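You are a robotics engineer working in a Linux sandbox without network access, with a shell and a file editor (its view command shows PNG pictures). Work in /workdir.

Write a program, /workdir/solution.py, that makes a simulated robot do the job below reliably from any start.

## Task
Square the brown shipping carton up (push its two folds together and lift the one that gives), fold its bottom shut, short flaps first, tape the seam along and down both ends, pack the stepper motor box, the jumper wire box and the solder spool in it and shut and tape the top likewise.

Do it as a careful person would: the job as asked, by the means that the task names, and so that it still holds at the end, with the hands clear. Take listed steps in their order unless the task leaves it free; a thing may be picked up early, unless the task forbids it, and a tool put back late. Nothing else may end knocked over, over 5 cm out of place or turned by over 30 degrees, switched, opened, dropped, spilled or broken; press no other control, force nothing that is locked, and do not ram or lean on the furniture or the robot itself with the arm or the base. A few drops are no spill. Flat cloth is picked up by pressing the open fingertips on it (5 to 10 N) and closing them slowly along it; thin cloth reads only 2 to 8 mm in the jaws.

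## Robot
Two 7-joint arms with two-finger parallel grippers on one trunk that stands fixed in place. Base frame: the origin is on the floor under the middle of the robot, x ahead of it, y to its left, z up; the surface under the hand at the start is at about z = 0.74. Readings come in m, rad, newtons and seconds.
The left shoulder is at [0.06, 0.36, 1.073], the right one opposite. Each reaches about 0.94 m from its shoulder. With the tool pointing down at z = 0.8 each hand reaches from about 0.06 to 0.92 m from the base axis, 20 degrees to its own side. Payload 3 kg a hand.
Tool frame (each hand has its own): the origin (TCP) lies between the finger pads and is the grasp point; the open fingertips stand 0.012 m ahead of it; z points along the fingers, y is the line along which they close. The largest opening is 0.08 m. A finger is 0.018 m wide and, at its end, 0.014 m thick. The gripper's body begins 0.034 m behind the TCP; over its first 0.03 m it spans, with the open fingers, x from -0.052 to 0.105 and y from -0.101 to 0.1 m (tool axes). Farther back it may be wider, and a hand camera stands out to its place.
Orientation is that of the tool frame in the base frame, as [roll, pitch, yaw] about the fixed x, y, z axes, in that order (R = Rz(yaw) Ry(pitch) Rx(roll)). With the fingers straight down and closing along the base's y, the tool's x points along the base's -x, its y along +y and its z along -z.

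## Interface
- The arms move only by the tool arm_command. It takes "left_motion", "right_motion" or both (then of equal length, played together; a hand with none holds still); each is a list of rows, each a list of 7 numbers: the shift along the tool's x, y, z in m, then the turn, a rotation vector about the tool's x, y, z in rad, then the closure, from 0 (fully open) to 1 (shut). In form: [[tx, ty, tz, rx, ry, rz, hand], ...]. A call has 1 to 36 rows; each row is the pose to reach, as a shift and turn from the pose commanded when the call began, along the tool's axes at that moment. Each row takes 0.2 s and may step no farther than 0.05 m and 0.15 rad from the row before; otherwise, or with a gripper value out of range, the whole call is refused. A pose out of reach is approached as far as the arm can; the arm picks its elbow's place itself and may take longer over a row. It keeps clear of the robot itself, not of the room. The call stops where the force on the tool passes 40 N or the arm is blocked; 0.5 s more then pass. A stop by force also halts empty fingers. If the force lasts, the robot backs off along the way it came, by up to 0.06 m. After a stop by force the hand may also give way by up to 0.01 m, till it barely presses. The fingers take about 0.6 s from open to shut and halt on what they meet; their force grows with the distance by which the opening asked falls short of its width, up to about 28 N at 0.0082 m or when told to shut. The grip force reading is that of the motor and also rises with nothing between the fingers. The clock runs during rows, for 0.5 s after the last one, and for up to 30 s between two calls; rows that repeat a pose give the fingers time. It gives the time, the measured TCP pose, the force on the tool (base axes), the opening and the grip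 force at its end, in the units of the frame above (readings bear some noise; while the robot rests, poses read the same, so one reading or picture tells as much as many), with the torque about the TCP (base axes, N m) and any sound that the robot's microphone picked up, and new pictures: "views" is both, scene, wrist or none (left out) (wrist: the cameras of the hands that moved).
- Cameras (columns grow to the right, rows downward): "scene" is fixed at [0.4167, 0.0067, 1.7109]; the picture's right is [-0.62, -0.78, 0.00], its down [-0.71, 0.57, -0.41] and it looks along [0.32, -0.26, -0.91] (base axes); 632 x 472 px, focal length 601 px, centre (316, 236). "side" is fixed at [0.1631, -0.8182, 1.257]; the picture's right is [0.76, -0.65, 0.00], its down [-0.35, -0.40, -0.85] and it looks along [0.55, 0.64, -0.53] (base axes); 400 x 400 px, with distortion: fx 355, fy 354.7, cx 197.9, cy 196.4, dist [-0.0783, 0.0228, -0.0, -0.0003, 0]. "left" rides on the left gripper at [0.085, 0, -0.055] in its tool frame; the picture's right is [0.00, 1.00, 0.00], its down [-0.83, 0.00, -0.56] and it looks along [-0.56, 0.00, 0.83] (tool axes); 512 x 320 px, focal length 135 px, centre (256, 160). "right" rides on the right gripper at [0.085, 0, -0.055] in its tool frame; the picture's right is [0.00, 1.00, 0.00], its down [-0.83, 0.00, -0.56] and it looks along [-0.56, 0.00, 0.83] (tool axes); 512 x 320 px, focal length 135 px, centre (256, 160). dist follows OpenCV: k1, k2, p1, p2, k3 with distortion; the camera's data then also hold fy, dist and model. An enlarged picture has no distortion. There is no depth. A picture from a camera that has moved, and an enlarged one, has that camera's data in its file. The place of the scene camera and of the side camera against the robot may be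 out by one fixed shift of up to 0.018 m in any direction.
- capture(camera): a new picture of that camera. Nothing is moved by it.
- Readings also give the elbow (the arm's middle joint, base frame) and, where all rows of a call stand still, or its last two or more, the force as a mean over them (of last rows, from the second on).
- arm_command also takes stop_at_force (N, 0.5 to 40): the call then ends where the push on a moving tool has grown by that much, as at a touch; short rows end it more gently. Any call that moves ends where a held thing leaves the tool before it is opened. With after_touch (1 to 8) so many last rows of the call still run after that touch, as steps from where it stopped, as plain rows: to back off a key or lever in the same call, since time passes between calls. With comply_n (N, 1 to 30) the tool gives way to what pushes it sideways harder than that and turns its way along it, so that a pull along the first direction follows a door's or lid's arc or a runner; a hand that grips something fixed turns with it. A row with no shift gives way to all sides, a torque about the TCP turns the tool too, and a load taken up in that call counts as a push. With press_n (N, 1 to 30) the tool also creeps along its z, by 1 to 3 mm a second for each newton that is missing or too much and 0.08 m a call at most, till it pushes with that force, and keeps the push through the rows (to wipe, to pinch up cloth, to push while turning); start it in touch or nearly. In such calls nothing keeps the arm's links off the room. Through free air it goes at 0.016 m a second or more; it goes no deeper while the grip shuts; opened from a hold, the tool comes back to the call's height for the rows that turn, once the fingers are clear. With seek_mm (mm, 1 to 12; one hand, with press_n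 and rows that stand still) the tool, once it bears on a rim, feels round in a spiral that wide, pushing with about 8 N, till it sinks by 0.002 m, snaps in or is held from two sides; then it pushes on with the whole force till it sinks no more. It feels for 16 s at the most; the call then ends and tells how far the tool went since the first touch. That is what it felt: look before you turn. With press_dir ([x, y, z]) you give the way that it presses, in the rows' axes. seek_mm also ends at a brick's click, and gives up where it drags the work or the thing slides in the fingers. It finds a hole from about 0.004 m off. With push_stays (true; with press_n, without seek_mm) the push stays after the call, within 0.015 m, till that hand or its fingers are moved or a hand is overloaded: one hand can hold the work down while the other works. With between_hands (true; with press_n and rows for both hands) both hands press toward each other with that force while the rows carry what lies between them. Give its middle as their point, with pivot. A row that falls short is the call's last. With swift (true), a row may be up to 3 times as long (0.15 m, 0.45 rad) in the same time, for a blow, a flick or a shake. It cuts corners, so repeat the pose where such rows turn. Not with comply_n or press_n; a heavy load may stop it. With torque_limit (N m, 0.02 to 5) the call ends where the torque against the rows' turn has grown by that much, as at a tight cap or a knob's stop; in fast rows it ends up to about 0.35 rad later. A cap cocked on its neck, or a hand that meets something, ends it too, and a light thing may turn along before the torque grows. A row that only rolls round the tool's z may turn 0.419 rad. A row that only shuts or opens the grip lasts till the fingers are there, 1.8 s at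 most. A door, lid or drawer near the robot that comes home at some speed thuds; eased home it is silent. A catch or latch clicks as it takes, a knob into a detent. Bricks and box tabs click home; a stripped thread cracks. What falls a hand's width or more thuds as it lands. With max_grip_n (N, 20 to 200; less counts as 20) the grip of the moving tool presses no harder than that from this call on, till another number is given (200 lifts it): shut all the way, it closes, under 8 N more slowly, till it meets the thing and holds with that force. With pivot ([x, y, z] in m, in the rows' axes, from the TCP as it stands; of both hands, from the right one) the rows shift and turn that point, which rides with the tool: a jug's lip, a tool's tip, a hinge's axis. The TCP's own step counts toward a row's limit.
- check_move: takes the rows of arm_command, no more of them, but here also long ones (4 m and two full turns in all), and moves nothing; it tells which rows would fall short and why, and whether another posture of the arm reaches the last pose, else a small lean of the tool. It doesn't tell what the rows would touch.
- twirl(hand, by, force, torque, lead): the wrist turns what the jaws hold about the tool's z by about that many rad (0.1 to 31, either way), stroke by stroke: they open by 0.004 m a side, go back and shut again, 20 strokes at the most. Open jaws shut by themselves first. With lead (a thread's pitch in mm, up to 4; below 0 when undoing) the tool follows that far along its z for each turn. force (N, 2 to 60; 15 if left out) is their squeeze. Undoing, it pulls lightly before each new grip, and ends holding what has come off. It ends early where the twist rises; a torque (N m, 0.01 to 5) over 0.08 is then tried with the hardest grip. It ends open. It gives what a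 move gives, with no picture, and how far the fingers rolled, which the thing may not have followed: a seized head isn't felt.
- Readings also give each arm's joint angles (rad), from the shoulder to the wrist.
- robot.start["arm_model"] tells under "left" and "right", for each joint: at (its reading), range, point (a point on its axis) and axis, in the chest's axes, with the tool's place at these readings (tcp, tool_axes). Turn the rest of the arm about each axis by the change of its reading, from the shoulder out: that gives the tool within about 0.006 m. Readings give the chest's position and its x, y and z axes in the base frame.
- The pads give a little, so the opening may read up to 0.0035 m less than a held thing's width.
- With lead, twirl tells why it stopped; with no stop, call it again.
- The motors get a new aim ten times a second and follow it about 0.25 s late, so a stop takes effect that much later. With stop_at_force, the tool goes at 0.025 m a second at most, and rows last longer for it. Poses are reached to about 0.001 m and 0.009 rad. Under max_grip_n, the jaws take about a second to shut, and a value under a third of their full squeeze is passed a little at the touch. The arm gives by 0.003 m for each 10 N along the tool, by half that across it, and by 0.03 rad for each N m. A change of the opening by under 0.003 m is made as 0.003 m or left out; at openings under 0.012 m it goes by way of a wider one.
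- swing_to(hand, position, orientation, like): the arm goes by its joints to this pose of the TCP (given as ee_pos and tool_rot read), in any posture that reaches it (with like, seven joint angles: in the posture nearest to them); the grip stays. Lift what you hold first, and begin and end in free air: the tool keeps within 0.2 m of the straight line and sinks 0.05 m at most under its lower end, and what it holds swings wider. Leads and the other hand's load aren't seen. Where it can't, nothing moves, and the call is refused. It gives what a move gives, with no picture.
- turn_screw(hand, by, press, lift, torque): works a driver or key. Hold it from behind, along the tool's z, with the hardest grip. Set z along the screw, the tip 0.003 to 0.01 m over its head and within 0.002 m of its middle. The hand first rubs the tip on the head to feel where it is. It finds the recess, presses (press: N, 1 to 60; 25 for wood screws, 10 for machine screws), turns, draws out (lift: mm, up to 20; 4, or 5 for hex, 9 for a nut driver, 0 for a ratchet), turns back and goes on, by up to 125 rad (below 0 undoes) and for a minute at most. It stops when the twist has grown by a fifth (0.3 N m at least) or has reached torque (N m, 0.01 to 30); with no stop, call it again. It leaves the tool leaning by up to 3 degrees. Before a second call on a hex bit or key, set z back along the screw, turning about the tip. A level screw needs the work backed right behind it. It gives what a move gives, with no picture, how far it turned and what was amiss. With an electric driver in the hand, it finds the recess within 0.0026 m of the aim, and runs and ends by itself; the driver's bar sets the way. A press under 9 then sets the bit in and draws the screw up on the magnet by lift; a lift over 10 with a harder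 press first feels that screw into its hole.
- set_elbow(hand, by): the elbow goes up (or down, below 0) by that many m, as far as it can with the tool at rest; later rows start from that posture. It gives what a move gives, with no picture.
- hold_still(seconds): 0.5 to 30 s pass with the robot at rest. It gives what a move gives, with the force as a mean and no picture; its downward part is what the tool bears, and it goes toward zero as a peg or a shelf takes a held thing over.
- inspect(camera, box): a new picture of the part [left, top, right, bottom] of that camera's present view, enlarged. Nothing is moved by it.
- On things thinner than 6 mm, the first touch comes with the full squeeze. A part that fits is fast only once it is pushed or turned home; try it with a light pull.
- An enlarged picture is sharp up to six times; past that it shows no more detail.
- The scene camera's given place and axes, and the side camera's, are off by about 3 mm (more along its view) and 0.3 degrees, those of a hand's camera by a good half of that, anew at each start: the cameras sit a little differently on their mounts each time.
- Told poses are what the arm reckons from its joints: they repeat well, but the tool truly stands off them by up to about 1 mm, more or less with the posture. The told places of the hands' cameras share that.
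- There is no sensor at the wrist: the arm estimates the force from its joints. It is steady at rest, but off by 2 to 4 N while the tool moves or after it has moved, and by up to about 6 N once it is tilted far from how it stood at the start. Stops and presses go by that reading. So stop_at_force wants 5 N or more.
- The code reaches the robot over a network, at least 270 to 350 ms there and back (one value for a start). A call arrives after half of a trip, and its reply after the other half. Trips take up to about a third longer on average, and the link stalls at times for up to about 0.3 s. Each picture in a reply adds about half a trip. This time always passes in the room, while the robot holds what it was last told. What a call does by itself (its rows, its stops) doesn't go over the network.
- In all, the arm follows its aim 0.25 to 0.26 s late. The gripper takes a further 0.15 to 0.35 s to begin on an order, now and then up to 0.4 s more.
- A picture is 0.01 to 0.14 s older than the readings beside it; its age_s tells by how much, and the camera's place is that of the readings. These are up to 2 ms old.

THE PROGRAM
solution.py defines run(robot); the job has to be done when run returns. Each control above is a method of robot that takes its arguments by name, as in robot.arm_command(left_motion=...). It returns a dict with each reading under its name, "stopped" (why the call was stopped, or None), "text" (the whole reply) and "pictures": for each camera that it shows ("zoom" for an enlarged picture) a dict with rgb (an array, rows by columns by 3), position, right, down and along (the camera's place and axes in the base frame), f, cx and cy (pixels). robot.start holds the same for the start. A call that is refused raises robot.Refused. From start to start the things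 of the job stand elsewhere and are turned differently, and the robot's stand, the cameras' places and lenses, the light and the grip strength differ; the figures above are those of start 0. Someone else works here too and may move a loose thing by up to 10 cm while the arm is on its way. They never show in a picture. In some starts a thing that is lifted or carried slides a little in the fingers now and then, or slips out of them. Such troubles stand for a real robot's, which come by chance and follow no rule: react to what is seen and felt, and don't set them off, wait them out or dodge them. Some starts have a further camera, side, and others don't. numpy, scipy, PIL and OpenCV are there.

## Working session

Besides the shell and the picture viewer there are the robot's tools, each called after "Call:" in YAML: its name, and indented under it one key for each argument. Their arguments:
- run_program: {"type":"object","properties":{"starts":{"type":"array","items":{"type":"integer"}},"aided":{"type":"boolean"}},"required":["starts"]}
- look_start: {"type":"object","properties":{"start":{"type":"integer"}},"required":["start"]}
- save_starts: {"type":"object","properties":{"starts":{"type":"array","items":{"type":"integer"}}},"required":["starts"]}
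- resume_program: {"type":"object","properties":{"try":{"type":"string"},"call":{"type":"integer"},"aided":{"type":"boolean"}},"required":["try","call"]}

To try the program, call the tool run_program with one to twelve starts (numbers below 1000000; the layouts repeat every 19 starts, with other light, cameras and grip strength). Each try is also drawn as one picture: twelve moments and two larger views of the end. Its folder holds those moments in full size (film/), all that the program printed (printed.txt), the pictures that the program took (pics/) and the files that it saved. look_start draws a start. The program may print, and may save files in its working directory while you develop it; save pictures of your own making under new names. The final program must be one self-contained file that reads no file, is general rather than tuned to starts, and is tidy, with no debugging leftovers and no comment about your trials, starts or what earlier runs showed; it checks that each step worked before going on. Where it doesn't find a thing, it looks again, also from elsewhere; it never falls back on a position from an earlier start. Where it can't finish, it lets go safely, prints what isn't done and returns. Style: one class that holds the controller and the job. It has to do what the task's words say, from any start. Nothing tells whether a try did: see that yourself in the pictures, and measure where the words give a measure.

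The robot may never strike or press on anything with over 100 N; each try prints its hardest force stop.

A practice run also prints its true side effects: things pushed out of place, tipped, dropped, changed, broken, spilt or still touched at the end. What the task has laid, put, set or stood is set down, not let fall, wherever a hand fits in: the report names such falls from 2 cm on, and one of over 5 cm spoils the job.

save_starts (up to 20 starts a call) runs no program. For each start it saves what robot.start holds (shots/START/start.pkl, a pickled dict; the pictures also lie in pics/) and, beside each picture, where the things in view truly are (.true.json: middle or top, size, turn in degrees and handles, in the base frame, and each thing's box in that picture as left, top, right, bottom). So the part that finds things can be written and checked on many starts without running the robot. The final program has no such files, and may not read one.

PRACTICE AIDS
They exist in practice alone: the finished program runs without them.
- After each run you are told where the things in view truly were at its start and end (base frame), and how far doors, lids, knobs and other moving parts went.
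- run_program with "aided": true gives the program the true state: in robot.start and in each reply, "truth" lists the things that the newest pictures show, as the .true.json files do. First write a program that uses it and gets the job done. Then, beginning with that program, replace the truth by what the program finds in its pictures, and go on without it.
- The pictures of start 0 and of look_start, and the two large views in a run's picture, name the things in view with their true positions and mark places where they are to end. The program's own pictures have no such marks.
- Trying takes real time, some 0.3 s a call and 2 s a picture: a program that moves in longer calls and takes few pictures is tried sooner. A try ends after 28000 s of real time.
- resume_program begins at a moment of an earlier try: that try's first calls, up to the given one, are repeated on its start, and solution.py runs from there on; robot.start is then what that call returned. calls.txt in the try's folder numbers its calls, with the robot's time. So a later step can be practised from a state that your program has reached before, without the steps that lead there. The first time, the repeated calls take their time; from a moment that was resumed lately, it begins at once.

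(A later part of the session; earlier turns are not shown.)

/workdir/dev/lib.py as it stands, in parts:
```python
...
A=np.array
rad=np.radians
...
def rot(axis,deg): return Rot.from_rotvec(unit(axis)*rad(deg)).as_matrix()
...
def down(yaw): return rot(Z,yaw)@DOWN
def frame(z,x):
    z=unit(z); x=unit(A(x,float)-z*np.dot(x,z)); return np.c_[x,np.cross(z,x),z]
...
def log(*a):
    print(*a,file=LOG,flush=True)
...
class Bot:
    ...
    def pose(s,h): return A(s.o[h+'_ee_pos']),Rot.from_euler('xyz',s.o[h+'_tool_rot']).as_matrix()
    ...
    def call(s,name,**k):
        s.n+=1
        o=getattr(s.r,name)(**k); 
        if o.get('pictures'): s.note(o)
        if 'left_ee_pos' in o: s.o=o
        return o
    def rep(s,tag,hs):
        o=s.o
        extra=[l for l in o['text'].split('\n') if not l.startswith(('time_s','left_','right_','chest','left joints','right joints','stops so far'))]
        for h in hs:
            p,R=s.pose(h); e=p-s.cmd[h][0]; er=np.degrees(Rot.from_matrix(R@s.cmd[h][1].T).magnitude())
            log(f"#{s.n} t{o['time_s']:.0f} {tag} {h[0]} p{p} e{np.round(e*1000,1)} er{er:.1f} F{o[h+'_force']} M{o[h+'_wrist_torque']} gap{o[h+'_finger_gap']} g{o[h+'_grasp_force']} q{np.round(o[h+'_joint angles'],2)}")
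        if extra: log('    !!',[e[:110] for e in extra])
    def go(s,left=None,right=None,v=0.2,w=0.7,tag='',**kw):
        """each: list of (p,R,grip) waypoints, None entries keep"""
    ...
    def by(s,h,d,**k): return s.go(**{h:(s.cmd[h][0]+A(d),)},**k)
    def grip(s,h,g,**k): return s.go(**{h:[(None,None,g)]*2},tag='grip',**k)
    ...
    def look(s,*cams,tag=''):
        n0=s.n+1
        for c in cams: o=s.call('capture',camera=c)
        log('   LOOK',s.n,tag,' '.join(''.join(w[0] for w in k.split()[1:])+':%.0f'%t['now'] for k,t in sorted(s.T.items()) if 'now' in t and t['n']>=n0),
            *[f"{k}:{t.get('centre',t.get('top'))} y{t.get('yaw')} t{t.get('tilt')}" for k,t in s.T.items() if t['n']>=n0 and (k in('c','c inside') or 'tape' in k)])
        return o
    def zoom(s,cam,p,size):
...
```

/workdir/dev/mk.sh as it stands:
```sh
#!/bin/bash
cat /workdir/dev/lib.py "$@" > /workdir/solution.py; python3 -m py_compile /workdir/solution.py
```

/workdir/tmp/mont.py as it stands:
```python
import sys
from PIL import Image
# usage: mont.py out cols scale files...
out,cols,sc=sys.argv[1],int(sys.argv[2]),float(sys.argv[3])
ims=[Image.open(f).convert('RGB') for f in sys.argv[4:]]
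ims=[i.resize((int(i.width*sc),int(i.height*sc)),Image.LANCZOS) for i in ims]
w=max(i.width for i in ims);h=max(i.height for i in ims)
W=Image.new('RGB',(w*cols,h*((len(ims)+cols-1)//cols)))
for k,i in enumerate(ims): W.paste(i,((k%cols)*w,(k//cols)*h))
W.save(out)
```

```bash
cd /workdir; d=$(ls -d runs/* | tail -1); echo $d; cut -c1-150 $d/log.txt
```

```text
runs/004_start2
#1 t20 push r p[ 0.5468 -0.3461  0.7553] e[ 0.3 -0.9 -0.1] er0.1 F[1.2, -3.4, 1.2] M[-0.11, 0.01, -0.08] gap0.04 g0.0 q[ 0.    0.49  0.02  2.39 -0.05 
#2 t21 push r p[ 0.5473 -0.3451  0.7554] e[ 0.7 -1.9  0. ] er0.1 F[0.9, -6.5, 1.2] M[-0.09, -0.07, 0.02] gap0.04 g0.0 q[ 0.    0.49  0.02  2.39 -0.05 
#3 t22 push r p[ 0.5475 -0.3442  0.7553] e[ 0.8 -3.  -0.1] er0.3 F[1.5, -7.7, 2.4] M[-0.03, -0.09, 0.04] gap0.04 g0.1 q[ 0.01  0.49  0.02  2.39 -0.05 
#4 t23 push r p[ 0.5474 -0.3433  0.7556] e[ 0.5 -4.1  0.2] er0.3 F[1.2, -9.7, 2.2] M[-0.12, 0.02, -0.04] gap0.04 g0.1 q[ 0.01  0.49  0.02  2.39 -0.05 
#5 t24 push r p[ 0.5471 -0.3423  0.7554] e[ 0.1 -5.1  0. ] er0.4 F[1.1, -12.1, 1.2] M[-0.17, -0.01, 0.1] gap0.04 g0.2 q[ 0.01  0.49  0.02  2.39 -0.05 
#6 t25 push r p[ 0.5473 -0.3412  0.7554] e[ 0.2 -6.   0. ] er0.4 F[0.0, -15.2, 1.5] M[0.0, -0.03, 0.09] gap0.04 g0.1 q[ 0.02  0.49  0.02  2.39 -0.05  
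#7 t26 push r p[ 0.5473 -0.3401  0.7556] e[ 0.1 -6.9  0.2] er0.5 F[-0.2, -17.4, 0.4] M[0.04, -0.18, 0.02] gap0.04 g0.1 q[ 0.02  0.49  0.01  2.39 -0.05
#8 t27 push r p[ 0.5474 -0.3391  0.7555] e[ 0.1 -7.9  0.1] er0.6 F[0.4, -20.0, 1.4] M[0.09, 0.01, 0.06] gap0.04 g0.1 q[ 0.02  0.49  0.01  2.39 -0.06  
#9 t28 push r p[ 0.548  -0.3381  0.7556] e[ 0.6 -8.9  0.2] er0.6 F[0.4, -21.6, 1.6] M[0.03, -0.01, 0.21] gap0.04 g0.1 q[ 0.03  0.49  0.01  2.39 -0.06 
#10 t29 push r p[ 0.5478 -0.3367  0.7556] e[ 0.2 -9.5  0.2] er0.7 F[-0.8, -25.0, 3.6] M[-0.04, -0.25, 0.12] gap0.04 g0.1 q[ 0.03  0.49  0.01  2.39 -0.
#11 t30 push r p[ 0.5478 -0.3359  0.7555] e[  0.1 -10.7   0.1] er0.7 F[-0.1, -26.4, 1.9] M[-0.05, -0.16, 0.13] gap0.04 g0.0 q[ 0.03  0.49  0.01  2.39 
#11 t30  l p[0.5729 0.0501 0.7548] e[ 2.9 10.6 -0.3] er0.8 F[0.1, 22.2, 4.2] M[0.09, -0.23, -0.3] gap0.04 g0.0 q[ 0.29  0.71  0.24  1.97 -0.35  0.52 -
   LOOK 12  bbf:0 btf:0 bw:178 fbf:0 ftf:0 lbf:0 ltf:0 lw:2 rbf:-0 c:[0.565, -0.068, 0.742] y-94.0 t0 c inside:[0.521, -0.065, 0.818] y-94.0 tNone red
#13 t32 lift r p[ 0.5478 -0.3355  0.7573] e[  0.1 -10.3  -0.1] er0.7 F[0.8, -24.5, 2.1] M[-0.02, 0.23, 0.06] gap0.04 g0.0 q[ 0.03  0.49  0.01  2.39 -0
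   LOOK 14  bbf:0 btf:0 bw:177 fbf:0 ftf:0 lbf:0 ltf:0 lw:3 rbf:-0 c:[0.565, -0.067, 0.742] y-94.0 t0 c inside:[0.521, -0.065, 0.818] y-94.0 tNone red
177.3
#15 t33 lift r p[ 0.548  -0.3353  0.7597] e[  0.3 -11.1   0.3] er0.7 F[0.8, -27.2, 1.6] M[-0.01, 0.05, 0.22] gap0.04 g0.1 q[ 0.04  0.48  0.01  2.39 -0
   LOOK 16  bbf:0 btf:0 bw:176 fbf:0 ftf:0 lbf:0 ltf:0 lw:4 rbf:-0 c:[0.565, -0.067, 0.742] y-94.0 t0 c inside:[0.521, -0.064, 0.819] y-94.0 tNone red
176.5
#17 t35 lift r p[ 0.5483 -0.335   0.7614] e[  0.6 -10.8   0. ] er0.7 F[0.7, -26.8, 1.3] M[-0.11, 0.21, 0.15] gap0.04 g0.2 q[ 0.04  0.48  0.01  2.39 -0
   LOOK 18  bbf:0 btf:0 bw:176 fbf:0 ftf:0 lbf:0 ltf:0 lw:4 rbf:-0 c:[0.565, -0.067, 0.742] y-94.0 t0 c inside:[0.521, -0.064, 0.818] y-94.0 tNone red
175.8
#19 t36 lift r p[ 0.5482 -0.3347  0.7633] e[  0.5 -10.5  -0.1] er0.7 F[0.7, -26.9, 1.0] M[-0.25, 0.13, 0.09] gap0.04 g0.2 q[ 0.04  0.47  0.01  2.39 -0
   LOOK 20  bbf:0 btf:0 bw:175 fbf:0 ftf:0 lbf:0 ltf:0 lw:5 rbf:-0 c:[0.565, -0.067, 0.742] y-94.0 t0 c inside:[0.521, -0.064, 0.818] y-94.0 tNone red
175.0
#21 t38 lift r p[ 0.548  -0.3345  0.7651] e[  0.3 -10.3  -0.3] er0.7 F[0.7, -24.1, 1.7] M[-0.16, 0.17, 0.04] gap0.04 g0.0 q[ 0.04  0.47  0.01  2.4  -0
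   LOOK 22  bbf:0 btf:0 bw:174 fbf:0 ftf:0 lbf:0 ltf:0 lw:6 rbf:-0 c:[0.565, -0.067, 0.742] y-94.0 t0 c inside:[0.521, -0.064, 0.818] y-94.0 tNone red
174.3
#23 t40 lift r p[ 0.5478 -0.334   0.7676] e[  0.  -10.8   0.2] er0.8 F[0.5, -26.9, 2.0] M[-0.33, -0.14, 0.07] gap0.04 g0.1 q[ 0.04  0.46  0.01  2.4  -
   LOOK 24  bbf:0 btf:0 bw:173 fbf:0 ftf:0 lbf:0 ltf:0 lw:7 rbf:-0 c:[0.565, -0.067, 0.742] y-94.0 t0 c inside:[0.521, -0.064, 0.819] y-94.0 tNone red
173.3
#25 t41 lift r p[ 0.5483 -0.3338  0.769 ] e[  0.5 -10.6  -0.4] er0.7 F[1.2, -26.2, 1.8] M[-0.18, 0.2, 0.13] gap0.04 g0.0 q[ 0.04  0.45  0.01  2.4  -0.
   LOOK 26  bbf:0 btf:0 bw:173 fbf:0 ftf:0 lbf:0 ltf:0 lw:7 rbf:-0 c:[0.565, -0.067, 0.742] y-94.0 t0 c inside:[0.521, -0.064, 0.819] y-94.0 tNone red
172.7
#27 t43 lift r p[ 0.5482 -0.3338  0.7717] e[  0.4 -10.6   0.3] er0.7 F[1.7, -24.0, 1.9] M[-0.22, 0.27, 0.09] gap0.04 g0.1 q[ 0.03  0.45  0.02  2.4  -0
   LOOK 28  bbf:0 btf:0 bw:172 fbf:0 ftf:0 lbf:0 ltf:0 lw:8 rbf:-0 c:[0.565, -0.067, 0.742] y-94.0 t0 c inside:[0.521, -0.064, 0.818] y-94.0 tNone red
171.8
#29 t44 lift r p[ 0.5482 -0.3334  0.7731] e[  0.4 -11.2  -0.3] er0.7 F[1.4, -26.8, 2.1] M[-0.18, 0.26, 0.07] gap0.04 g0.1 q[ 0.04  0.44  0.01  2.4  -0
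   LOOK 30  bbf:0 btf:0 bw:171 fbf:0 ftf:0 lbf:0 ltf:0 lw:9 rbf:-0 c:[0.565, -0.067, 0.742] y-94.0 t0 c inside:[0.521, -0.064, 0.819] y-94.0 tNone red
171.1
#31 t46 lift r p[ 0.5479 -0.3328  0.776 ] e[  0.1 -10.6   0.6] er0.8 F[1.5, -27.8, 2.5] M[-0.05, 0.1, 0.03] gap0.04 g0.1 q[ 0.04  0.44  0.01  2.4  -0.
   LOOK 32  bbf:0 btf:0 bw:170 fbf:0 ftf:0 lbf:0 ltf:0 lw:10 rbf:-0 c:[0.565, -0.067, 0.742] y-94.0 t0 c inside:[0.521, -0.064, 0.818] y-94.0 tNone re
170.1
```

```bash
cd /workdir; python3 - <<'E'
s=open('dev/lib.py').read()
s=s.replace(""" M{o[h+'_wrist_torque']} gap{o[h+'_finger_gap']} g{o[h+'_grasp_force']} q{np.round(o[h+'_joint angles'],2)}")""",""" gap{o[h+'_finger_gap']} g{o[h+'_grasp_force']}"+(f" M{o[h+'_wrist_torque']} q{np.round(o[h+'_joint angles'],2)}" if '+' in tag or tag=='swing' else ''))""")
s=s.replace("        for h in hs:\n            p,R=s.pose(h)","        for h in (hs if tag or extra else []):\n            p,R=s.pose(h)")
s=s.replace("(k in('c','c inside') or 'tape' in k)","(k in('c inside',) or ('tape' in k and 'G' in tag))")
open('dev/lib.py','w').write(s)
E
cat > dev/e1.py <<'E'
def run(robot):
    b=Bot(robot)
    u=A([np.cos(rad(86.7)),np.sin(rad(86.7)),0]); w=np.cross(Z,u)
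    pr=b.pose('right')[0]; pl=b.pose('left')[0]
    b.cmd['right']=(pr+u*0.0106,b.cmd['right'][1]); b.cmd['left']=(pl-u*0.0106,b.cmd['left'][1])
    C=pr+0.15*(u*np.cos(rad(10))-Z*np.sin(rad(10)))
    def arc(a,F): return C+0.15*(-u*np.cos(rad(a))+Z*np.sin(rad(a)))+u*(-0.0106+2*F/2400)
    def F(a): return max(6,26-(a-10)*0.9)
    b.go(right=[(arc(a,F(a)),) for a in range(12,37,2)],v=0.04,tag='36')
    b.look('side')
    # tilt the left hand about its tip's outer edge
    p,R=b.cmd['left']; e=p+R@A([0.009,0,0.012])
    b.go(left=[(e+rot(w,t)@(p-e),rot(w,t)@R) for t in range(5,50,5)],tag='tilt+')
    b.look('side')
    for a in (50,60,70,80,90):
        b.go(right=[(arc(x,5),) for x in range(a-10,a+1,2)],v=0.04,tag=f'{a}')
        b.look('side')
    b.call('hold_still',seconds=2)
    b.by('right',-u*0.02,v=0.03,tag='rel'); b.look('side')
    b.by('right',-u*0.04,v=0.03,tag='rel'); b.look('side')
    b.by('right',-u*0.08,v=0.03,tag='rel'); b.look('side')
    b.call('hold_still',seconds=10); b.look('side','scene')
E
dev/mk.sh dev/e1.py; tail -1 runs/004_start2/calls.txt
```

```text
42 46.1 s capture
```

Call:
resume_program:
  try: "004_start2"
  call: 41
  aided: true

```text
start 2: the program ran to its end; ended at 89 s after 24 calls; force stops 0; side effects: none; picture: runs/005_start2/film.png
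truly, at the start (base frame, m): brown shipping carton middle [0.562, -0.084, 0.742], turned -93.0 degrees; stepper motor box middle [0.848, -0.01, 0.764], turned 120.0 degrees; brown shipping carton inside top [0.518, -0.081, 0.818], turned -93.0 degrees; jumper wire box middle [0.636, 0.107, 0.755], turned 81.0 degrees; solder spool middle [0.813, 0.095, 0.755], turned 72.0 degrees; brown shipping carton back wall middle [0.553, -0.233, 0.751], turned to 178.0 degrees (shut 90.0, open 0.0); brown shipping carton right wall middle [0.551, -0.269, 0.744], turned to 2.0 degrees (shut 90.0, open 0.0); brown shipping carton back top flap middle [0.642, -0.238, 0.751], turned to 0.0 degrees (shut 90.0, open 0.0); brown shipping carton back bottom flap middle [0.465, -0.228, 0.751], turned to 0.0 degrees (shut 90.0, open 0.0); brown shipping carton right bottom flap middle [0.467, -0.264, 0.744], turned to -0.0 degrees (shut 90.0, open 0.0); purple resistor block middle [0.712, 0.418, 0.765], turned -90.0 degrees; brown shipping carton front top flap middle [0.651, -0.089, 0.742], turned to 0.0 degrees (shut 90.0, open 0.0); brown shipping carton left wall middle [0.564, -0.049, 0.748], turned to 2.0 degrees (shut 90.0, open 0.0); brown shipping carton front bottom flap middle [0.473, -0.079, 0.742], turned to 0.0 degrees (shut 90.0, open 0.0); brown shipping carton left top flap middle [0.649, -0.053, 0.748], turned to 0.0 degrees (shut 90.0, open 0.0); blue resistor block middle [0.782, 0.418, 0.765], turned -90.0 degrees
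truly, at the end (base frame, m): brown shipping carton middle [0.562, -0.078, 0.742], turned -93.0 degrees; stepper motor box middle [0.848, -0.01, 0.764], turned 120.0 degrees; brown shipping carton inside top [0.518, -0.076, 0.819], turned -93.0 degrees; jumper wire box middle [0.636, 0.107, 0.755], turned 81.0 degrees; solder spool middle [0.813, 0.095, 0.755], turned 72.0 degrees; brown shipping carton left wall middle [0.565, -0.021, 0.797], turned to 43.3 degrees (shut 90.0, open 0.0); brown shipping carton left top flap middle [0.65, -0.026, 0.797], turned to 0.0 degrees (shut 90.0, open 0.0); brown shipping carton left bottom flap middle [0.48, -0.017, 0.797], turned to 0.0 degrees (shut 90.0, open 0.0); brown shipping carton right wall middle [0.553, -0.244, 0.794], turned to 43.3 degrees (shut 90.0, open 0.0); brown shipping carton back wall middle [0.556, -0.187, 0.848], turned to 136.7 degrees (shut 90.0, open 0.0); brown shipping carton front top flap middle [0.651, -0.083, 0.742], turned to -0.0 degrees (shut 90.0, open 0.0); brown shipping carton right bottom flap middle [0.468, -0.239, 0.794], turned to -0.0 degrees (shut 90.0, open 0.0); brown shipping carton front bottom flap middle [0.473, -0.073, 0.742], turned to 0.1 degrees (shut 90.0, open 0.0); brown shipping carton right top flap middle [0.638, -0.248, 0.794], turned to -0.0 degrees (shut 90.0, open 0.0); brown shipping carton back bottom flap middle [0.467, -0.182, 0.848], turned to 0.0 degrees (shut 90.0, open 0.0); brown shipping carton back top flap middle [0.645, -0.192, 0.848], turned to 0.0 degrees (shut 90.0, open 0.0)
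truly, parts that move: brown shipping carton back wall turns from 90 (shut) to 0 (open) degrees: 178 at the start, 84.3 to 178 on the way, 136.7 at the end; brown shipping carton right wall turns from 90 (shut) to 0 (open) degrees: 2 at the start, 2 to 95.7 on the way, 43.3 at the end; brown shipping carton back top flap turns from 90 (shut) to 0 (open) degrees: 0 at the start, 0 to 0 on the way, 0 at the end; brown shipping carton back bottom flap turns from 90 (shut) to 0 (open) degrees: 0 at the start, 0 to 0 on the way, 0 at the end; brown shipping carton right bottom flap turns from 90 (shut) to 0 (open) degrees: -0 at the start, -0 to -0 on the way, -0 at the end; brown shipping carton front top flap turns from 90 (shut) to 0 (open) degrees: 0 at the start, 0 to 0 on the way, -0 at the end; brown shipping carton left wall turns from 90 (shut) to 0 (open) degrees: 2 at the start, 2 to 95.7 on the way, 43.3 at the end; brown shipping carton front bottom flap turns from 90 (shut) to 0 (open) degrees: 0 at the start, 0 to 0.1 on the way, 0.1 at the end
```

```bash
cd /workdir; d=$(ls -d runs/* | tail -1); echo $d; cut -c1-170 $d/log.txt;  python3 tmp/mont.py tmp/g.png 4 1 $(ls $d/pics/*side.png | tail -n 11 | sed -n '2p;4p;7p;11p')
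```

```text
runs/005_start2
#1 t49 36 r p[ 0.5493 -0.3161  0.8393] e[ 0.2 -4.   1.3] er0.5 F[1.5, -9.7, 4.7] gap0.04 g0.2
   LOOK 2  bbf:0 btf:0 bw:144 fbf:0 ftf:0 lbf:0 ltf:0 lw:36 rbf:-0 rtf:-0 rw:36 c inside:[0.52, -0.072, 0.818] y-93.0 tNone
#3 t52 tilt+ l p[0.5719 0.0526 0.7659] e[-1.1  0.9  8. ] er2.7 F[-7.0, 2.8, 19.9] gap0.04 g0.2 M[2.1, 0.22, 0.27] q[-0.52  1.06  0.89  2.13 -0.15  0.19 -1.45]
   LOOK 4  bbf:0 btf:0 bw:140 fbf:0 ftf:0 lbf:0 ltf:0 lw:40 rbf:-0 rtf:-0 rw:40 c inside:[0.519, -0.074, 0.827] y-94.0 tNone
#5 t55 50 r p[ 0.5496 -0.2898  0.8648] e[-0.9 -1.8  0. ] er0.6 F[1.7, -4.7, 0.1] gap0.04 g0.4
   LOOK 6  bbf:0 btf:0 bw:126 fbf:0 ftf:0 lbf:0 ltf:0 lw:54 rbf:-0 rtf:-0 rw:54 c inside:[0.519, -0.075, 0.827] y-94.0 tNone
#7 t58 60 r p[ 0.551  -0.2687  0.8805] e[-0.7 -2.1  0.7] er0.6 F[1.2, -4.2, 2.1] gap0.04 g0.3
   LOOK 8  bbf:0 btf:0 bw:116 fbf:0 ftf:0 lbf:0 ltf:0 lw:64 rbf:-0 rtf:-0 rw:64 c inside:[0.519, -0.075, 0.828] y-94.0 tNone
#9 t60 70 r p[ 0.5513 -0.2453  0.8913] e[-1.8 -2.3  0.5] er0.7 F[3.4, -2.8, 2.0] gap0.04 g0.9
   LOOK 10  bbf:0 btf:0 bw:105 fbf:0 ftf:0 lbf:0 ltf:0 lw:75 rbf:-0 rtf:-0 rw:75 c inside:[0.519, -0.076, 0.828] y-94.0 tNone
#11 t63 80 r p[ 0.5536 -0.2193  0.8985] e[-0.9 -1.5  0.9] er0.7 F[1.5, -1.5, 1.5] gap0.04 g0.2
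   LOOK 12  bbf:0 btf:0 bw:95 fbf:0 ftf:0 lbf:0 ltf:0 lw:85 rbf:-0 rtf:-0 rw:85 c inside:[0.519, -0.076, 0.828] y-94.0 tNone
#13 t65 90 r p[ 0.5544 -0.1932  0.901 ] e[-1.6 -1.5  1.1] er0.7 F[2.5, -2.0, 1.4] gap0.04 g0.0
   LOOK 14  bbf:0 btf:0 bw:84 fbf:0 ftf:0 lbf:0 ltf:0 lw:96 rbf:-0 rtf:-0 rw:96 c inside:[0.519, -0.076, 0.828] y-94.0 tNone
#16 t70 rel r p[ 0.5537 -0.2133  0.9012] e[-1.2 -1.6  1.3] er0.7 F[2.4, -0.7, -0.1] gap0.04 g0.1
   LOOK 17  bbf:0 btf:0 bw:93 fbf:0 ftf:0 lbf:0 ltf:0 lw:87 rbf:-0 rtf:-0 rw:87 c inside:[0.519, -0.076, 0.829] y-94.0 tNone
#18 t73 rel r p[ 0.5515 -0.2529  0.9005] e[-1.1 -1.3  0.6] er0.7 F[2.5, -1.9, 0.4] gap0.04 g0.1
   LOOK 19  bbf:0 btf:0 bw:111 fbf:0 ftf:0 lbf:0 ltf:0 lw:69 rbf:-0 rtf:-0 rw:69 c inside:[0.52, -0.073, 0.833] y-94.0 tNone
#20 t77 rel r p[ 0.5474 -0.3322  0.8992] e[-0.6 -0.7 -0.7] er0.8 F[2.0, 0.5, -0.7] gap0.04 g0.1
   LOOK 21  bbf:0 btf:0 bw:137 fbf:0 ftf:-0 lbf:0 ltf:0 lw:43 rbf:-0 rtf:-0 rw:43 c inside:[0.518, -0.076, 0.819] y-93.0 tNone
   LOOK 24  bbf:0 btf:0 bw:137 fbf:0 ftf:-0 lbf:0 ltf:0 lw:43 rbf:-0 rtf:-0 rw:43 c inside:[0.518, -0.076, 0.819] y-93.0 tNone
```

View /workdir/tmp/g.png

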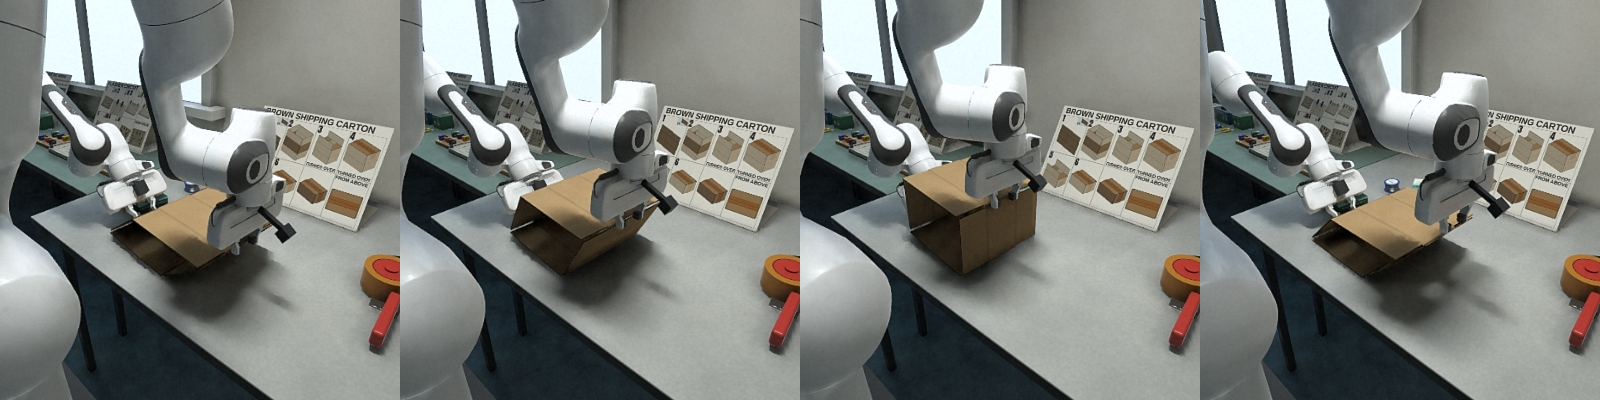

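```bash
cd /workdir; cat > dev/e1.py <<'E'
def run(robot):
    b=Bot(robot)
    u=A([np.cos(rad(86.7)),np.sin(rad(86.7)),0]); w=np.cross(Z,u)
    b.by('left',u*0.03+Z*0.03,v=0.03,tag='off')
    b.by('left',u*0.08+Z*0.2,tag='off')
    b.look('side','scene')
    top=A(b.T['c back wall']['centre']); a0=b.T['c left wall']['now']
    log(b.T['c back wall'],b.T['c left wall'],b.T.get('c right wall'))
    b.go(left=(top+u*0.06+Z*0.05,frame(-Z,u),0.3))
    b.by('left',-Z*0.05,v=0.01,stop_at_force=5,tag='top')
    b.look('side')
    b.by('right',-u*0.1+Z*0.03)
    b.look('side','scene')
    a0=b.T['c right wall']['now']
    p0=b.cmd['left'][0]
    def arc(a): return p0+0.15*(-u*(np.cos(rad(a))-np.cos(rad(a0)))+Z*(np.sin(rad(a))-np.sin(rad(a0))))-Z*0.0007
    b.go(left=[(arc(x),) for x in np.linspace(a0,100,10)],v=0.04,tag='100')
    b.look('side')
    b.go(left=[(arc(x),) for x in np.linspace(100,108,3)],v=0.04,tag='108')
    b.look('side')
    top=A(b.T['c back wall']['centre']); a0=180-b.T['c back wall']['now']
    b.go(right=(top-u*0.09+Z*0.03,))
    b.go(right=(top-u*0.09+Z*0.013,),v=0.02,tag='r')
    b.by('left',u*0.15+Z*0.1)
    p0=b.cmd['right'][0]
    b.go(right=[(arc(x),) for x in np.linspace(a0,135,10)],v=0.04,tag='135')
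    b.look('side')
    b.go(right=[(arc(x)+Z*0.002,) for x in np.linspace(135,90,10)],v=0.04,tag='135')
    b.by('right',Z*0.05)
    b.look('side')
    b.call('hold_still',seconds=10); b.look('side')
E
dev/mk.sh dev/e1.py; sed -n 54p runs/005_start2/calls.txt
```

```text
54 65.0 s arm_command
```

Call:
resume_program:
  try: "005_start2"
  call: 54
  aided: true

```text
start 2: the program ran to its end; ended at 127 s after 25 calls; force stops 0; side effects: none; picture: runs/006_start2/film.png
truly, at the start (base frame, m): brown shipping carton middle [0.562, -0.084, 0.742], turned -93.0 degrees; stepper motor box middle [0.848, -0.01, 0.764], turned 120.0 degrees; brown shipping carton inside top [0.518, -0.081, 0.818], turned -93.0 degrees; jumper wire box middle [0.636, 0.107, 0.755], turned 81.0 degrees; solder spool middle [0.813, 0.095, 0.755], turned 72.0 degrees; brown shipping carton back wall middle [0.553, -0.233, 0.751], turned to 178.0 degrees (shut 90.0, open 0.0); brown shipping carton right wall middle [0.551, -0.269, 0.744], turned to 2.0 degrees (shut 90.0, open 0.0); brown shipping carton back top flap middle [0.642, -0.238, 0.751], turned to 0.0 degrees (shut 90.0, open 0.0); brown shipping carton back bottom flap middle [0.465, -0.228, 0.751], turned to 0.0 degrees (shut 90.0, open 0.0); brown shipping carton right bottom flap middle [0.467, -0.264, 0.744], turned to -0.0 degrees (shut 90.0, open 0.0); purple resistor block middle [0.712, 0.418, 0.765], turned -90.0 degrees; brown shipping carton front top flap middle [0.651, -0.089, 0.742], turned to 0.0 degrees (shut 90.0, open 0.0); brown shipping carton left wall middle [0.564, -0.049, 0.748], turned to 2.0 degrees (shut 90.0, open 0.0); brown shipping carton front bottom flap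 middle [0.473, -0.079, 0.742], turned to 0.0 degrees (shut 90.0, open 0.0); brown shipping carton left top flap middle [0.649, -0.053, 0.748], turned to 0.0 degrees (shut 90.0, open 0.0); blue resistor block middle [0.782, 0.418, 0.765], turned -90.0 degrees
truly, at the end (base frame, m): brown shipping carton middle [0.571, 0.069, 0.767], turned -94.0 degrees; stepper motor box middle [0.848, -0.01, 0.764], turned 120.0 degrees; brown shipping carton inside top [0.525, 0.055, 0.841], turned -94.0 degrees; jumper wire box middle [0.636, 0.109, 0.755], turned 82.0 degrees; solder spool middle [0.813, 0.095, 0.755], turned 72.0 degrees; brown shipping carton back wall middle [0.559, -0.081, 0.784], turned to 161.6 degrees (shut 90.0, open 0.0); brown shipping carton back bottom flap middle [0.471, -0.074, 0.784], turned to 0.1 degrees (shut 90.0, open 0.0); brown shipping carton back top flap middle [0.648, -0.087, 0.784], turned to 0.1 degrees (shut 90.0, open 0.0); brown shipping carton left wall middle [0.573, 0.101, 0.802], turned to 18.4 degrees (shut 90.0, open 0.0); brown shipping carton left bottom flap middle [0.489, 0.108, 0.802], turned to 0.0 degrees (shut 90.0, open 0.0); brown shipping carton left top flap middle [0.658, 0.095, 0.802], turned to 0.0 degrees (shut 90.0, open 0.0); brown shipping carton right wall middle [0.557, -0.113, 0.748], turned to 18.4 degrees (shut 90.0, open 0.0); brown shipping carton front bottom flap middle [0.482, 0.076, 0.767], turned to 0.1 degrees (shut 90.0, open 0.0); brown shipping carton front top flap middle [0.659, 0.062, 0.767], turned to 0.8 degrees (shut 90.0, open 0.0); brown shipping carton right bottom flap middle [0.472, -0.106, 0.749], turned to 0.2 degrees (shut 90.0, open 0.0); brown shipping carton right top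 flap middle [0.642, -0.119, 0.749], turned to 0.7 degrees (shut 90.0, open 0.0)
truly, parts that move: brown shipping carton back wall turns from 90 (shut) to 0 (open) degrees: 178 at the start, 84.3 to 178 on the way, 161.6 at the end; brown shipping carton right wall turns from 90 (shut) to 0 (open) degrees: 2 at the start, 2 to 95.7 on the way, 18.4 at the end; brown shipping carton back top flap turns from 90 (shut) to 0 (open) degrees: 0 at the start, 0 to 0.1 on the way, 0.1 at the end; brown shipping carton back bottom flap turns from 90 (shut) to 0 (open) degrees: 0 at the start, 0 to 0.1 on the way, 0.1 at the end; brown shipping carton right bottom flap turns from 90 (shut) to 0 (open) degrees: -0 at the start, -0 to 0.2 on the way, 0.2 at the end; brown shipping carton front top flap turns from 90 (shut) to 0 (open) degrees: 0 at the start, 0 to 0.8 on the way, 0.8 at the end; brown shipping carton left wall turns from 90 (shut) to 0 (open) degrees: 2 at the start, 2 to 95.7 on the way, 18.4 at the end; brown shipping carton front bottom flap turns from 90 (shut) to 0 (open) degrees: 0 at the start, 0 to 0.1 on the way, 0.1 at the end
```

```bash
cd /workdir; d=$(ls -d runs/* | tail -1); echo $d; cut -c1-700 $d/log.txt;  python3 tmp/mont.py tmp/g.png 4 0.8 $(ls $d/pics/*side.png | tail -n 8)
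```

```text
runs/006_start2
#1 t68 off l p[0.5736 0.0826 0.7858] e[-0.2  0.1 -9.8] er3.5 F[-0.7, 1.2, -1.2] gap0.04 g0.1
#2 t70 off l p[0.5792 0.1745 0.9806] e[  0.8  12.2 -15. ] er3.7 F[-0.7, -0.5, 0.2] gap0.04 g0.1
   LOOK 4  bbf:0 btf:0 bw:149 fbf:0 ftf:1 lbf:0 ltf:0 lw:31 rbf:0 rtf:1 rw:31 c inside:[0.524, 0.054, 0.841] y-94.0 tNone
{'name': 'brown shipping carton back wall', 'centre': [0.559, -0.076, 0.816], 'moves': 'turns', 'axis': [-1.0, 0.08, 0.0], 'pivot': [0.551, -0.182, 0.789], 'now': 149.2, 'shut_open': [90.0, 0.0], 'n': 4} {'name': 'brown shipping carton left wall', 'centre': [0.573, 0.103, 0.818], 'moves': 'turns', 'axis': [-1.0, 0.08, 0.0], 'pivot': [0.567, 0.032, 0.839], 'now': 30.8, 'shut_open': [90.0, 0.0], 'n': 4} {'name': 'brown shipping carton right wall', 'centre': [0.556, -0.112, 0.764], 'moves': 'turns', 'axis': [-1.0, 0.08, 0.0], 'pivot': [0.562, -0.04, 0.743], 'now': 30.8, 'shut_open': [90.0, 0.0], 'n': 4}
#6 t79 top l p[ 0.5635 -0.0164  0.8154] e[ 1.  -0.3 -0.6] er0.2 F[-1.4, -0.2, -0.4] gap0.056 g0.0
   LOOK 7  bbf:0 btf:0 bw:162 fbf:0 ftf:1 lbf:0 ltf:0 lw:18 rbf:0 rtf:1 rw:18 c inside:[0.525, 0.055, 0.841] y-94.0 tNone
   LOOK 10  bbf:0 btf:0 bw:162 fbf:0 ftf:1 lbf:0 ltf:0 lw:18 rbf:0 rtf:1 rw:18 c inside:[0.525, 0.055, 0.841] y-94.0 tNone
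#11 t89 100 l p[0.5729 0.1518 0.9151] e[ 0.8 -0.2 -0.6] er0.2 F[-0.4, -0.8, -0.9] gap0.056 g0.1
   LOOK 12  bbf:0 btf:0 bw:162 fbf:0 ftf:1 lbf:0 ltf:0 lw:18 rbf:0 rtf:1 rw:18 c inside:[0.525, 0.055, 0.841] y-94.0 tNone
#13 t91 108 l p[0.5738 0.1726 0.9102] e[ 0.5  0.3 -0.4] er0.2 F[0.0, 1.2, -0.4] gap0.056 g0.1
   LOOK 14  bbf:0 btf:0 bw:162 fbf:0 ftf:1 lbf:0 ltf:0 lw:18 rbf:0 rtf:1 rw:18 c inside:[0.525, 0.055, 0.841] y-94.0 tNone
#16 t96 r r p[ 0.5546 -0.1707  0.7965] e[ 0.8  0.2 -0.5] er0.1 F[0.6, -0.4, -0.1] gap0.04 g0.1
#18 t106 135 r p[0.5652 0.0212 0.8906] e[ 0.4  1.  -0.1] er0.1 F[1.9, 0.0, -0.4] gap0.04 g0.0
#19 t109 135 r p[0.5682 0.0774 0.8547] e[ 0.1  0.3 -0.3] er0.1 F[0.8, -0.4, 0.8] gap0.04 g0.0
   LOOK 20  bbf:0 btf:0 bw:162 fbf:0 ftf:1 lbf:0 ltf:0 lw:18 rbf:0 rtf:1 rw:18 c inside:[0.525, 0.055, 0.841] y-94.0 tNone
#21 t114 135 r p[ 0.5624 -0.0285  0.9007] e[ 0.4  0.3 -0.3] er0.1 F[2.0, 0.5, 0.6] gap0.04 g0.0
   LOOK 23  bbf:0 btf:0 bw:162 fbf:0 ftf:1 lbf:0 ltf:0 lw:18 rbf:0 rtf:1 rw:18 c inside:[0.525, 0.055, 0.841] y-94.0 tNone
   LOOK 25  bbf:0 btf:0 bw:162 fbf:0 ftf:1 lbf:0 ltf:0 lw:18 rbf:0 rtf:1 rw:18 c inside:[0.525, 0.055, 0.841] y-94.0 tNone
```

View /workdir/tmp/g.png

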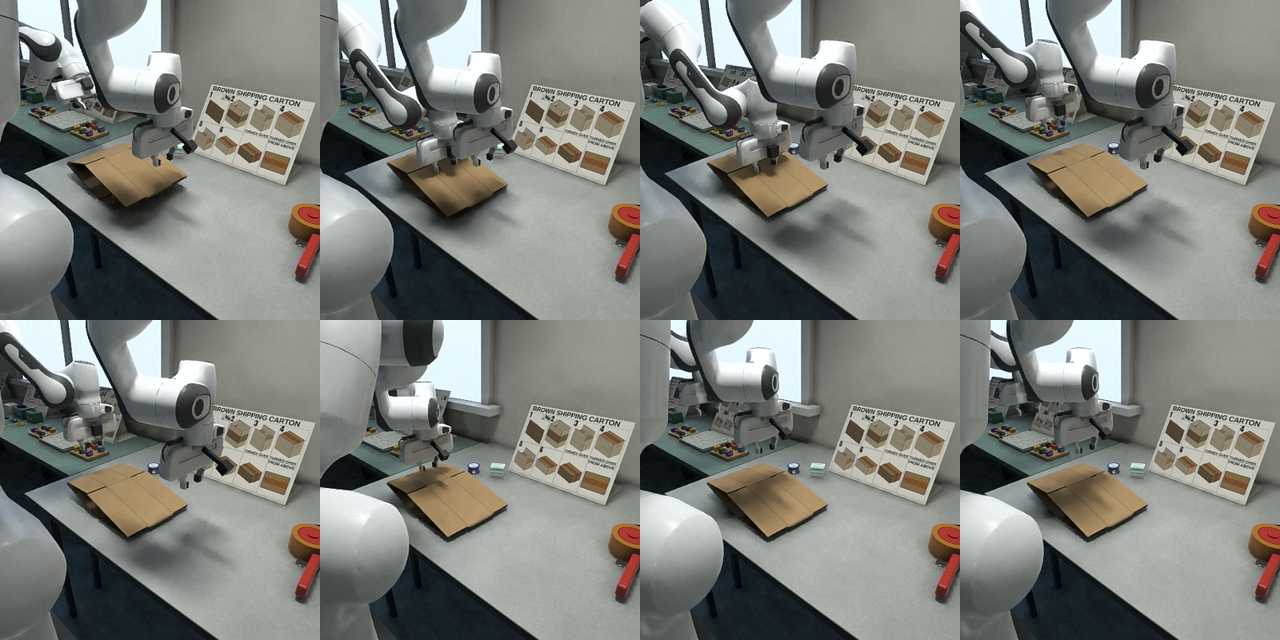

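```bash
cd /workdir; cat > dev/vis.py <<'E'
import numpy as np, json, cv2
from PIL import Image
def load(f):
    c=json.load(open(f.replace('.png','.json')))
    for k in('position','right','down','along'): c[k]=np.array(c[k])
    c['rgb']=np.array(Image.open(f).convert('RGB')); return c
def proj(c,P):
    d=np.asarray(P)-c['position']; z=d@c['along']; x=d@c['right']/z; y=d@c['down']/z
    if 'dist' in c:
        k1,k2,p1,p2,k3=c['dist']; r=x*x+y*y; k=1+k1*r+k2*r*r+k3*r**3
        x,y=x*k+2*p1*x*y+p2*(r+2*x*x),y*k+p1*(r+2*y*y)+2*p2*x*y
    return np.stack([c['cx']+c['f']*x,c['cy']+c.get('fy',c['f'])*y],-1)
def back(c,u,v,z):
    d=c['along']+c['right']*(u-c['cx'])/c['f']+c['down']*(v-c['cy'])/c['f']
    return c['position']+d*(z-c['position'][2])/d[2]
def ortho(c,o,ex,ey,w,h,res):
    U,V=np.meshgrid(np.arange(w),np.arange(h))
    P=np.asarray(o)+U[...,None]*res*np.asarray(ex)+V[...,None]*res*np.asarray(ey)
    q=proj(c,P).astype(np.float32)-0.5
    return cv2.remap(c['rgb'],q[...,0],q[...,1],cv2.INTER_LINEAR)
E
cat > tmp/a.py <<'E'
import sys; sys.path.insert(0,'dev')
from vis import *
c=load('runs/002_start0/pics/003_zoom.png'); c2=load('runs/002_start0/pics/004_zoom.png')
roll=back(c,1506-1264,247,0.793); h0=back(c,1622-1264,243,0.787); h1=back(c,1853-1264,299,0.787)
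ex=h0-h1; ex/=np.linalg.norm(ex); ey=np.cross([0,0,1],ex)
print(roll,np.degrees(np.arctan2(ex[1],ex[0])))
ims=[]
for cc,z in((c,0.793),(c,0.743)):
    o=roll-ex*0.2+ey*0.08; o[2]=z
    im=ortho(cc,o,ex,-ey,1440,640,0.00025).copy()
    for i in range(0,1440,80): cv2.line(im,(i,0),(i,640),(0,255,255),1); cv2.putText(im,str(i//4-200),(i+2,12),0,0.45,(255,255,255))
    for i in range(0,640,80): cv2.line(im,(0,i),(1440,i),(0,255,255),1); cv2.putText(im,str(80-i//4),(2,i+14),0,0.45,(255,255,255))
    ims.append(im)
Image.fromarray(np.vstack(ims)).save('tmp/g.png')
E
python3 tmp/a.py
```

```text
[ 0.69285081 -0.63471711  0.793     ] 34.68379236233209
```

View /workdir/tmp/g.png

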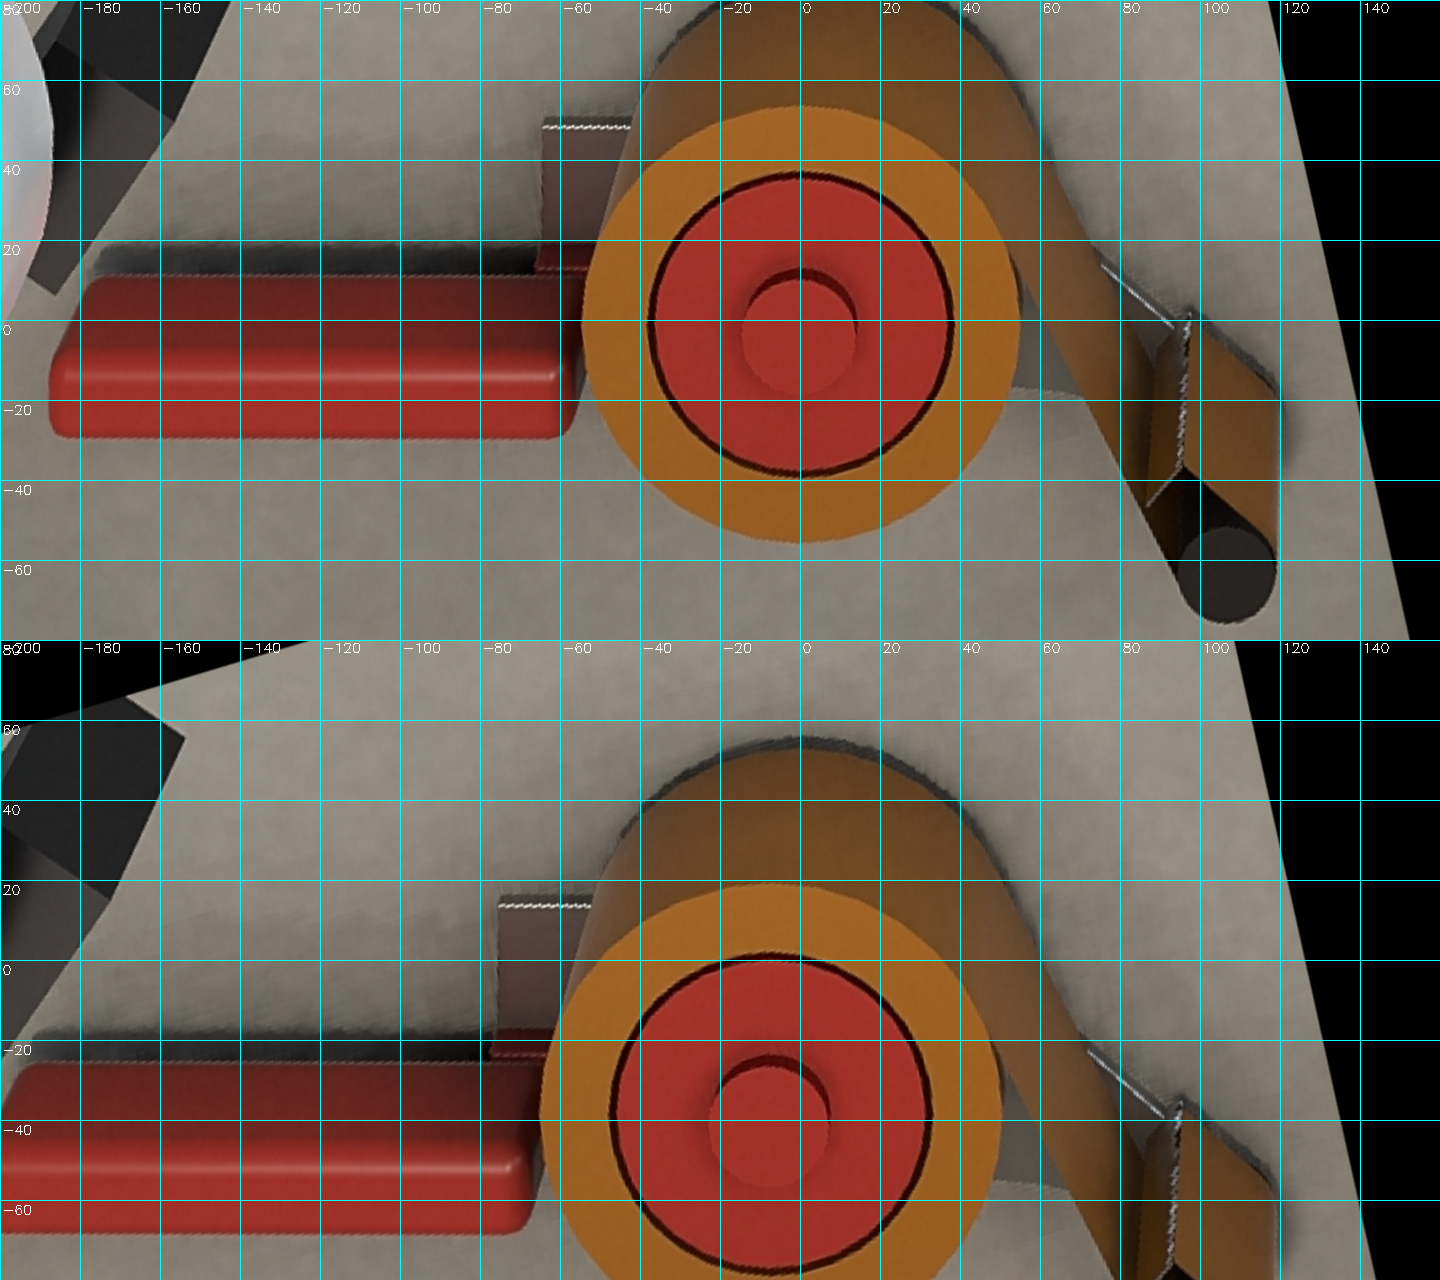

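```bash
cd /workdir
cat > dev/kin.py <<'E'
import numpy as np, pickle
from scipy.spatial.transform import Rotation as Rot
M=pickle.load(open('/workdir/shots/0/start.pkl','rb'))['arm_model']
CH=np.array([0,0,1.073])
def rv(a,t):
    K=np.array([[0,-a[2],a[1]],[a[2],0,-a[0]],[-a[1],a[0],0]]); return np.eye(3)+np.sin(t)*K+(1-np.cos(t))*K@K
class Arm:
    def __init__(s,h):
        m=M[h]; s.q0=np.array(m['at']); s.lim=np.array(m['range']); s.P=np.array(m['point'])+CH; s.A=np.array(m['axis']); s.A/=np.linalg.norm(s.A,axis=1)[:,None]
        s.t=np.array(m['tcp'])+CH; s.R=Rot.from_matrix(np.array(m['tool_axes']).T).as_matrix()
    def fk(s,q):
        R=np.eye(3); t=np.zeros(3); P=[];A=[]
        for i in range(7):
            P.append(R@s.P[i]+t); A.append(R@s.A[i]); r=rv(s.A[i],q[i]-s.q0[i]); t=t+R@(s.P[i]-r@s.P[i]); R=R@r
        return R@s.t+t,R@s.R,np.array(P),np.array(A)
    def ik(s,p,R,q,it=60,k=0.1):
        q=np.array(q,float); mid=s.lim.mean(1); half=(s.lim[:,1]-s.lim[:,0])/2
        for i in range(it):
            t,Rt,P,A=s.fk(q); e=np.r_[p-t,0.3*Rot.from_matrix(R@Rt.T).as_rotvec()]
            J=np.r_[np.cross(A,t-P).T,0.3*A.T]; Ji=J.T@np.linalg.inv(J@J.T+1e-4*np.eye(6))
            d=Ji@e
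            if i<it-6: d+=(np.eye(7)-Ji@J)@(-k*((q-mid)/half)**5*3)
            q=np.clip(q+d*min(1,0.4/max(1e-9,abs(d).max())),s.lim[:,0],s.lim[:,1])
        return q,np.linalg.norm(e),min((q-s.lim[:,0]).min(),(s.lim[:,1]-q).min())
E
cat > dev/e2.py <<'E'
ROLLER=A([.107,-.063,0])
def run(robot):
    b=Bot(robot)
    b.go(right=(A([.4,-.4,1.05]),down(0)),left=(A([.45,.3,1.0]),down(0)))
    b.look('scene',tag='G'); g=b.T['red tape gun']; log(g)
    b.zoom('scene',g['centre'],0.33)
    yaw=g['yaw']+3; G=rot(Z,yaw); o=A(g['handles'][0])-G@A([-.126,-.022,0])
    gp=A([-.075,-.022,0]); p=o+G@gp; R=down(yaw)
    b.go(right=(p+Z*0.08,R,0.3)); b.look('right')
    b.go(right=(p,),v=0.05,tag='at'); b.grip('right',1)
    b.look('right')
    b.by('right',Z*0.03,v=0.05,tag='up+'); b.look('right','side')
    b.by('right',Z*0.2,tag='up+'); b.look('right')
    RG=G.T@R
    def gun(c,T,n):
        G=np.c_[-Z,-T,np.cross(Z,T)]@rot(Z,-n)
        return (A(c)+G@(gp-ROLLER),G@RG)
    b.go(right=gun([.66,-.3,.9],-X,-40),tag='pose+')
    b.look('right','side','scene')
    b.go(left=[(A([.56,-0.02,.85]),frame(-Z,Y),0.0),(A([.56,-0.02,.775]),)])
    b.by('left',-Z*0.03,v=0.02,stop_at_force=12,tag='hold')
    b.go(right=gun([.66,-.2,.78],-X,-40),tag='pose+')
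    b.by('right',-Z*0.04,v=0.01,stop_at_force=6,tag='touch+')
    b.zoom('side',[.62,-.2,.78],0.22); b.look('right')
    for i in range(3):
        b.by('right',-X*0.03,v=0.03,tag='drag+')
    b.zoom('side',[.62,-.2,.78],0.22); b.look('right')
    b.by('right',Z*0.03,v=0.03,tag='lift+')
    b.zoom('side',[.62,-.2,.78],0.22); b.look('right')
E
dev/mk.sh dev/e2.py
cat > dev/last.sh <<'E'
#!/bin/bash
# last.sh [cols scale pattern]  : print log of the last run and build a montage
cd /workdir; d=$(ls -d runs/* | tail -1); echo $d; cut -c1-${W:-220} $d/log.txt; tail -1 $d/calls.txt
[ -n "$1" ] && python3 tmp/mont.py tmp/g.png $1 $2 $(ls $d/pics/*.png | grep -v /000_ | grep -E "$3")
exit 0
E
chmod +x dev/last.sh
```

```text
(no output)
```

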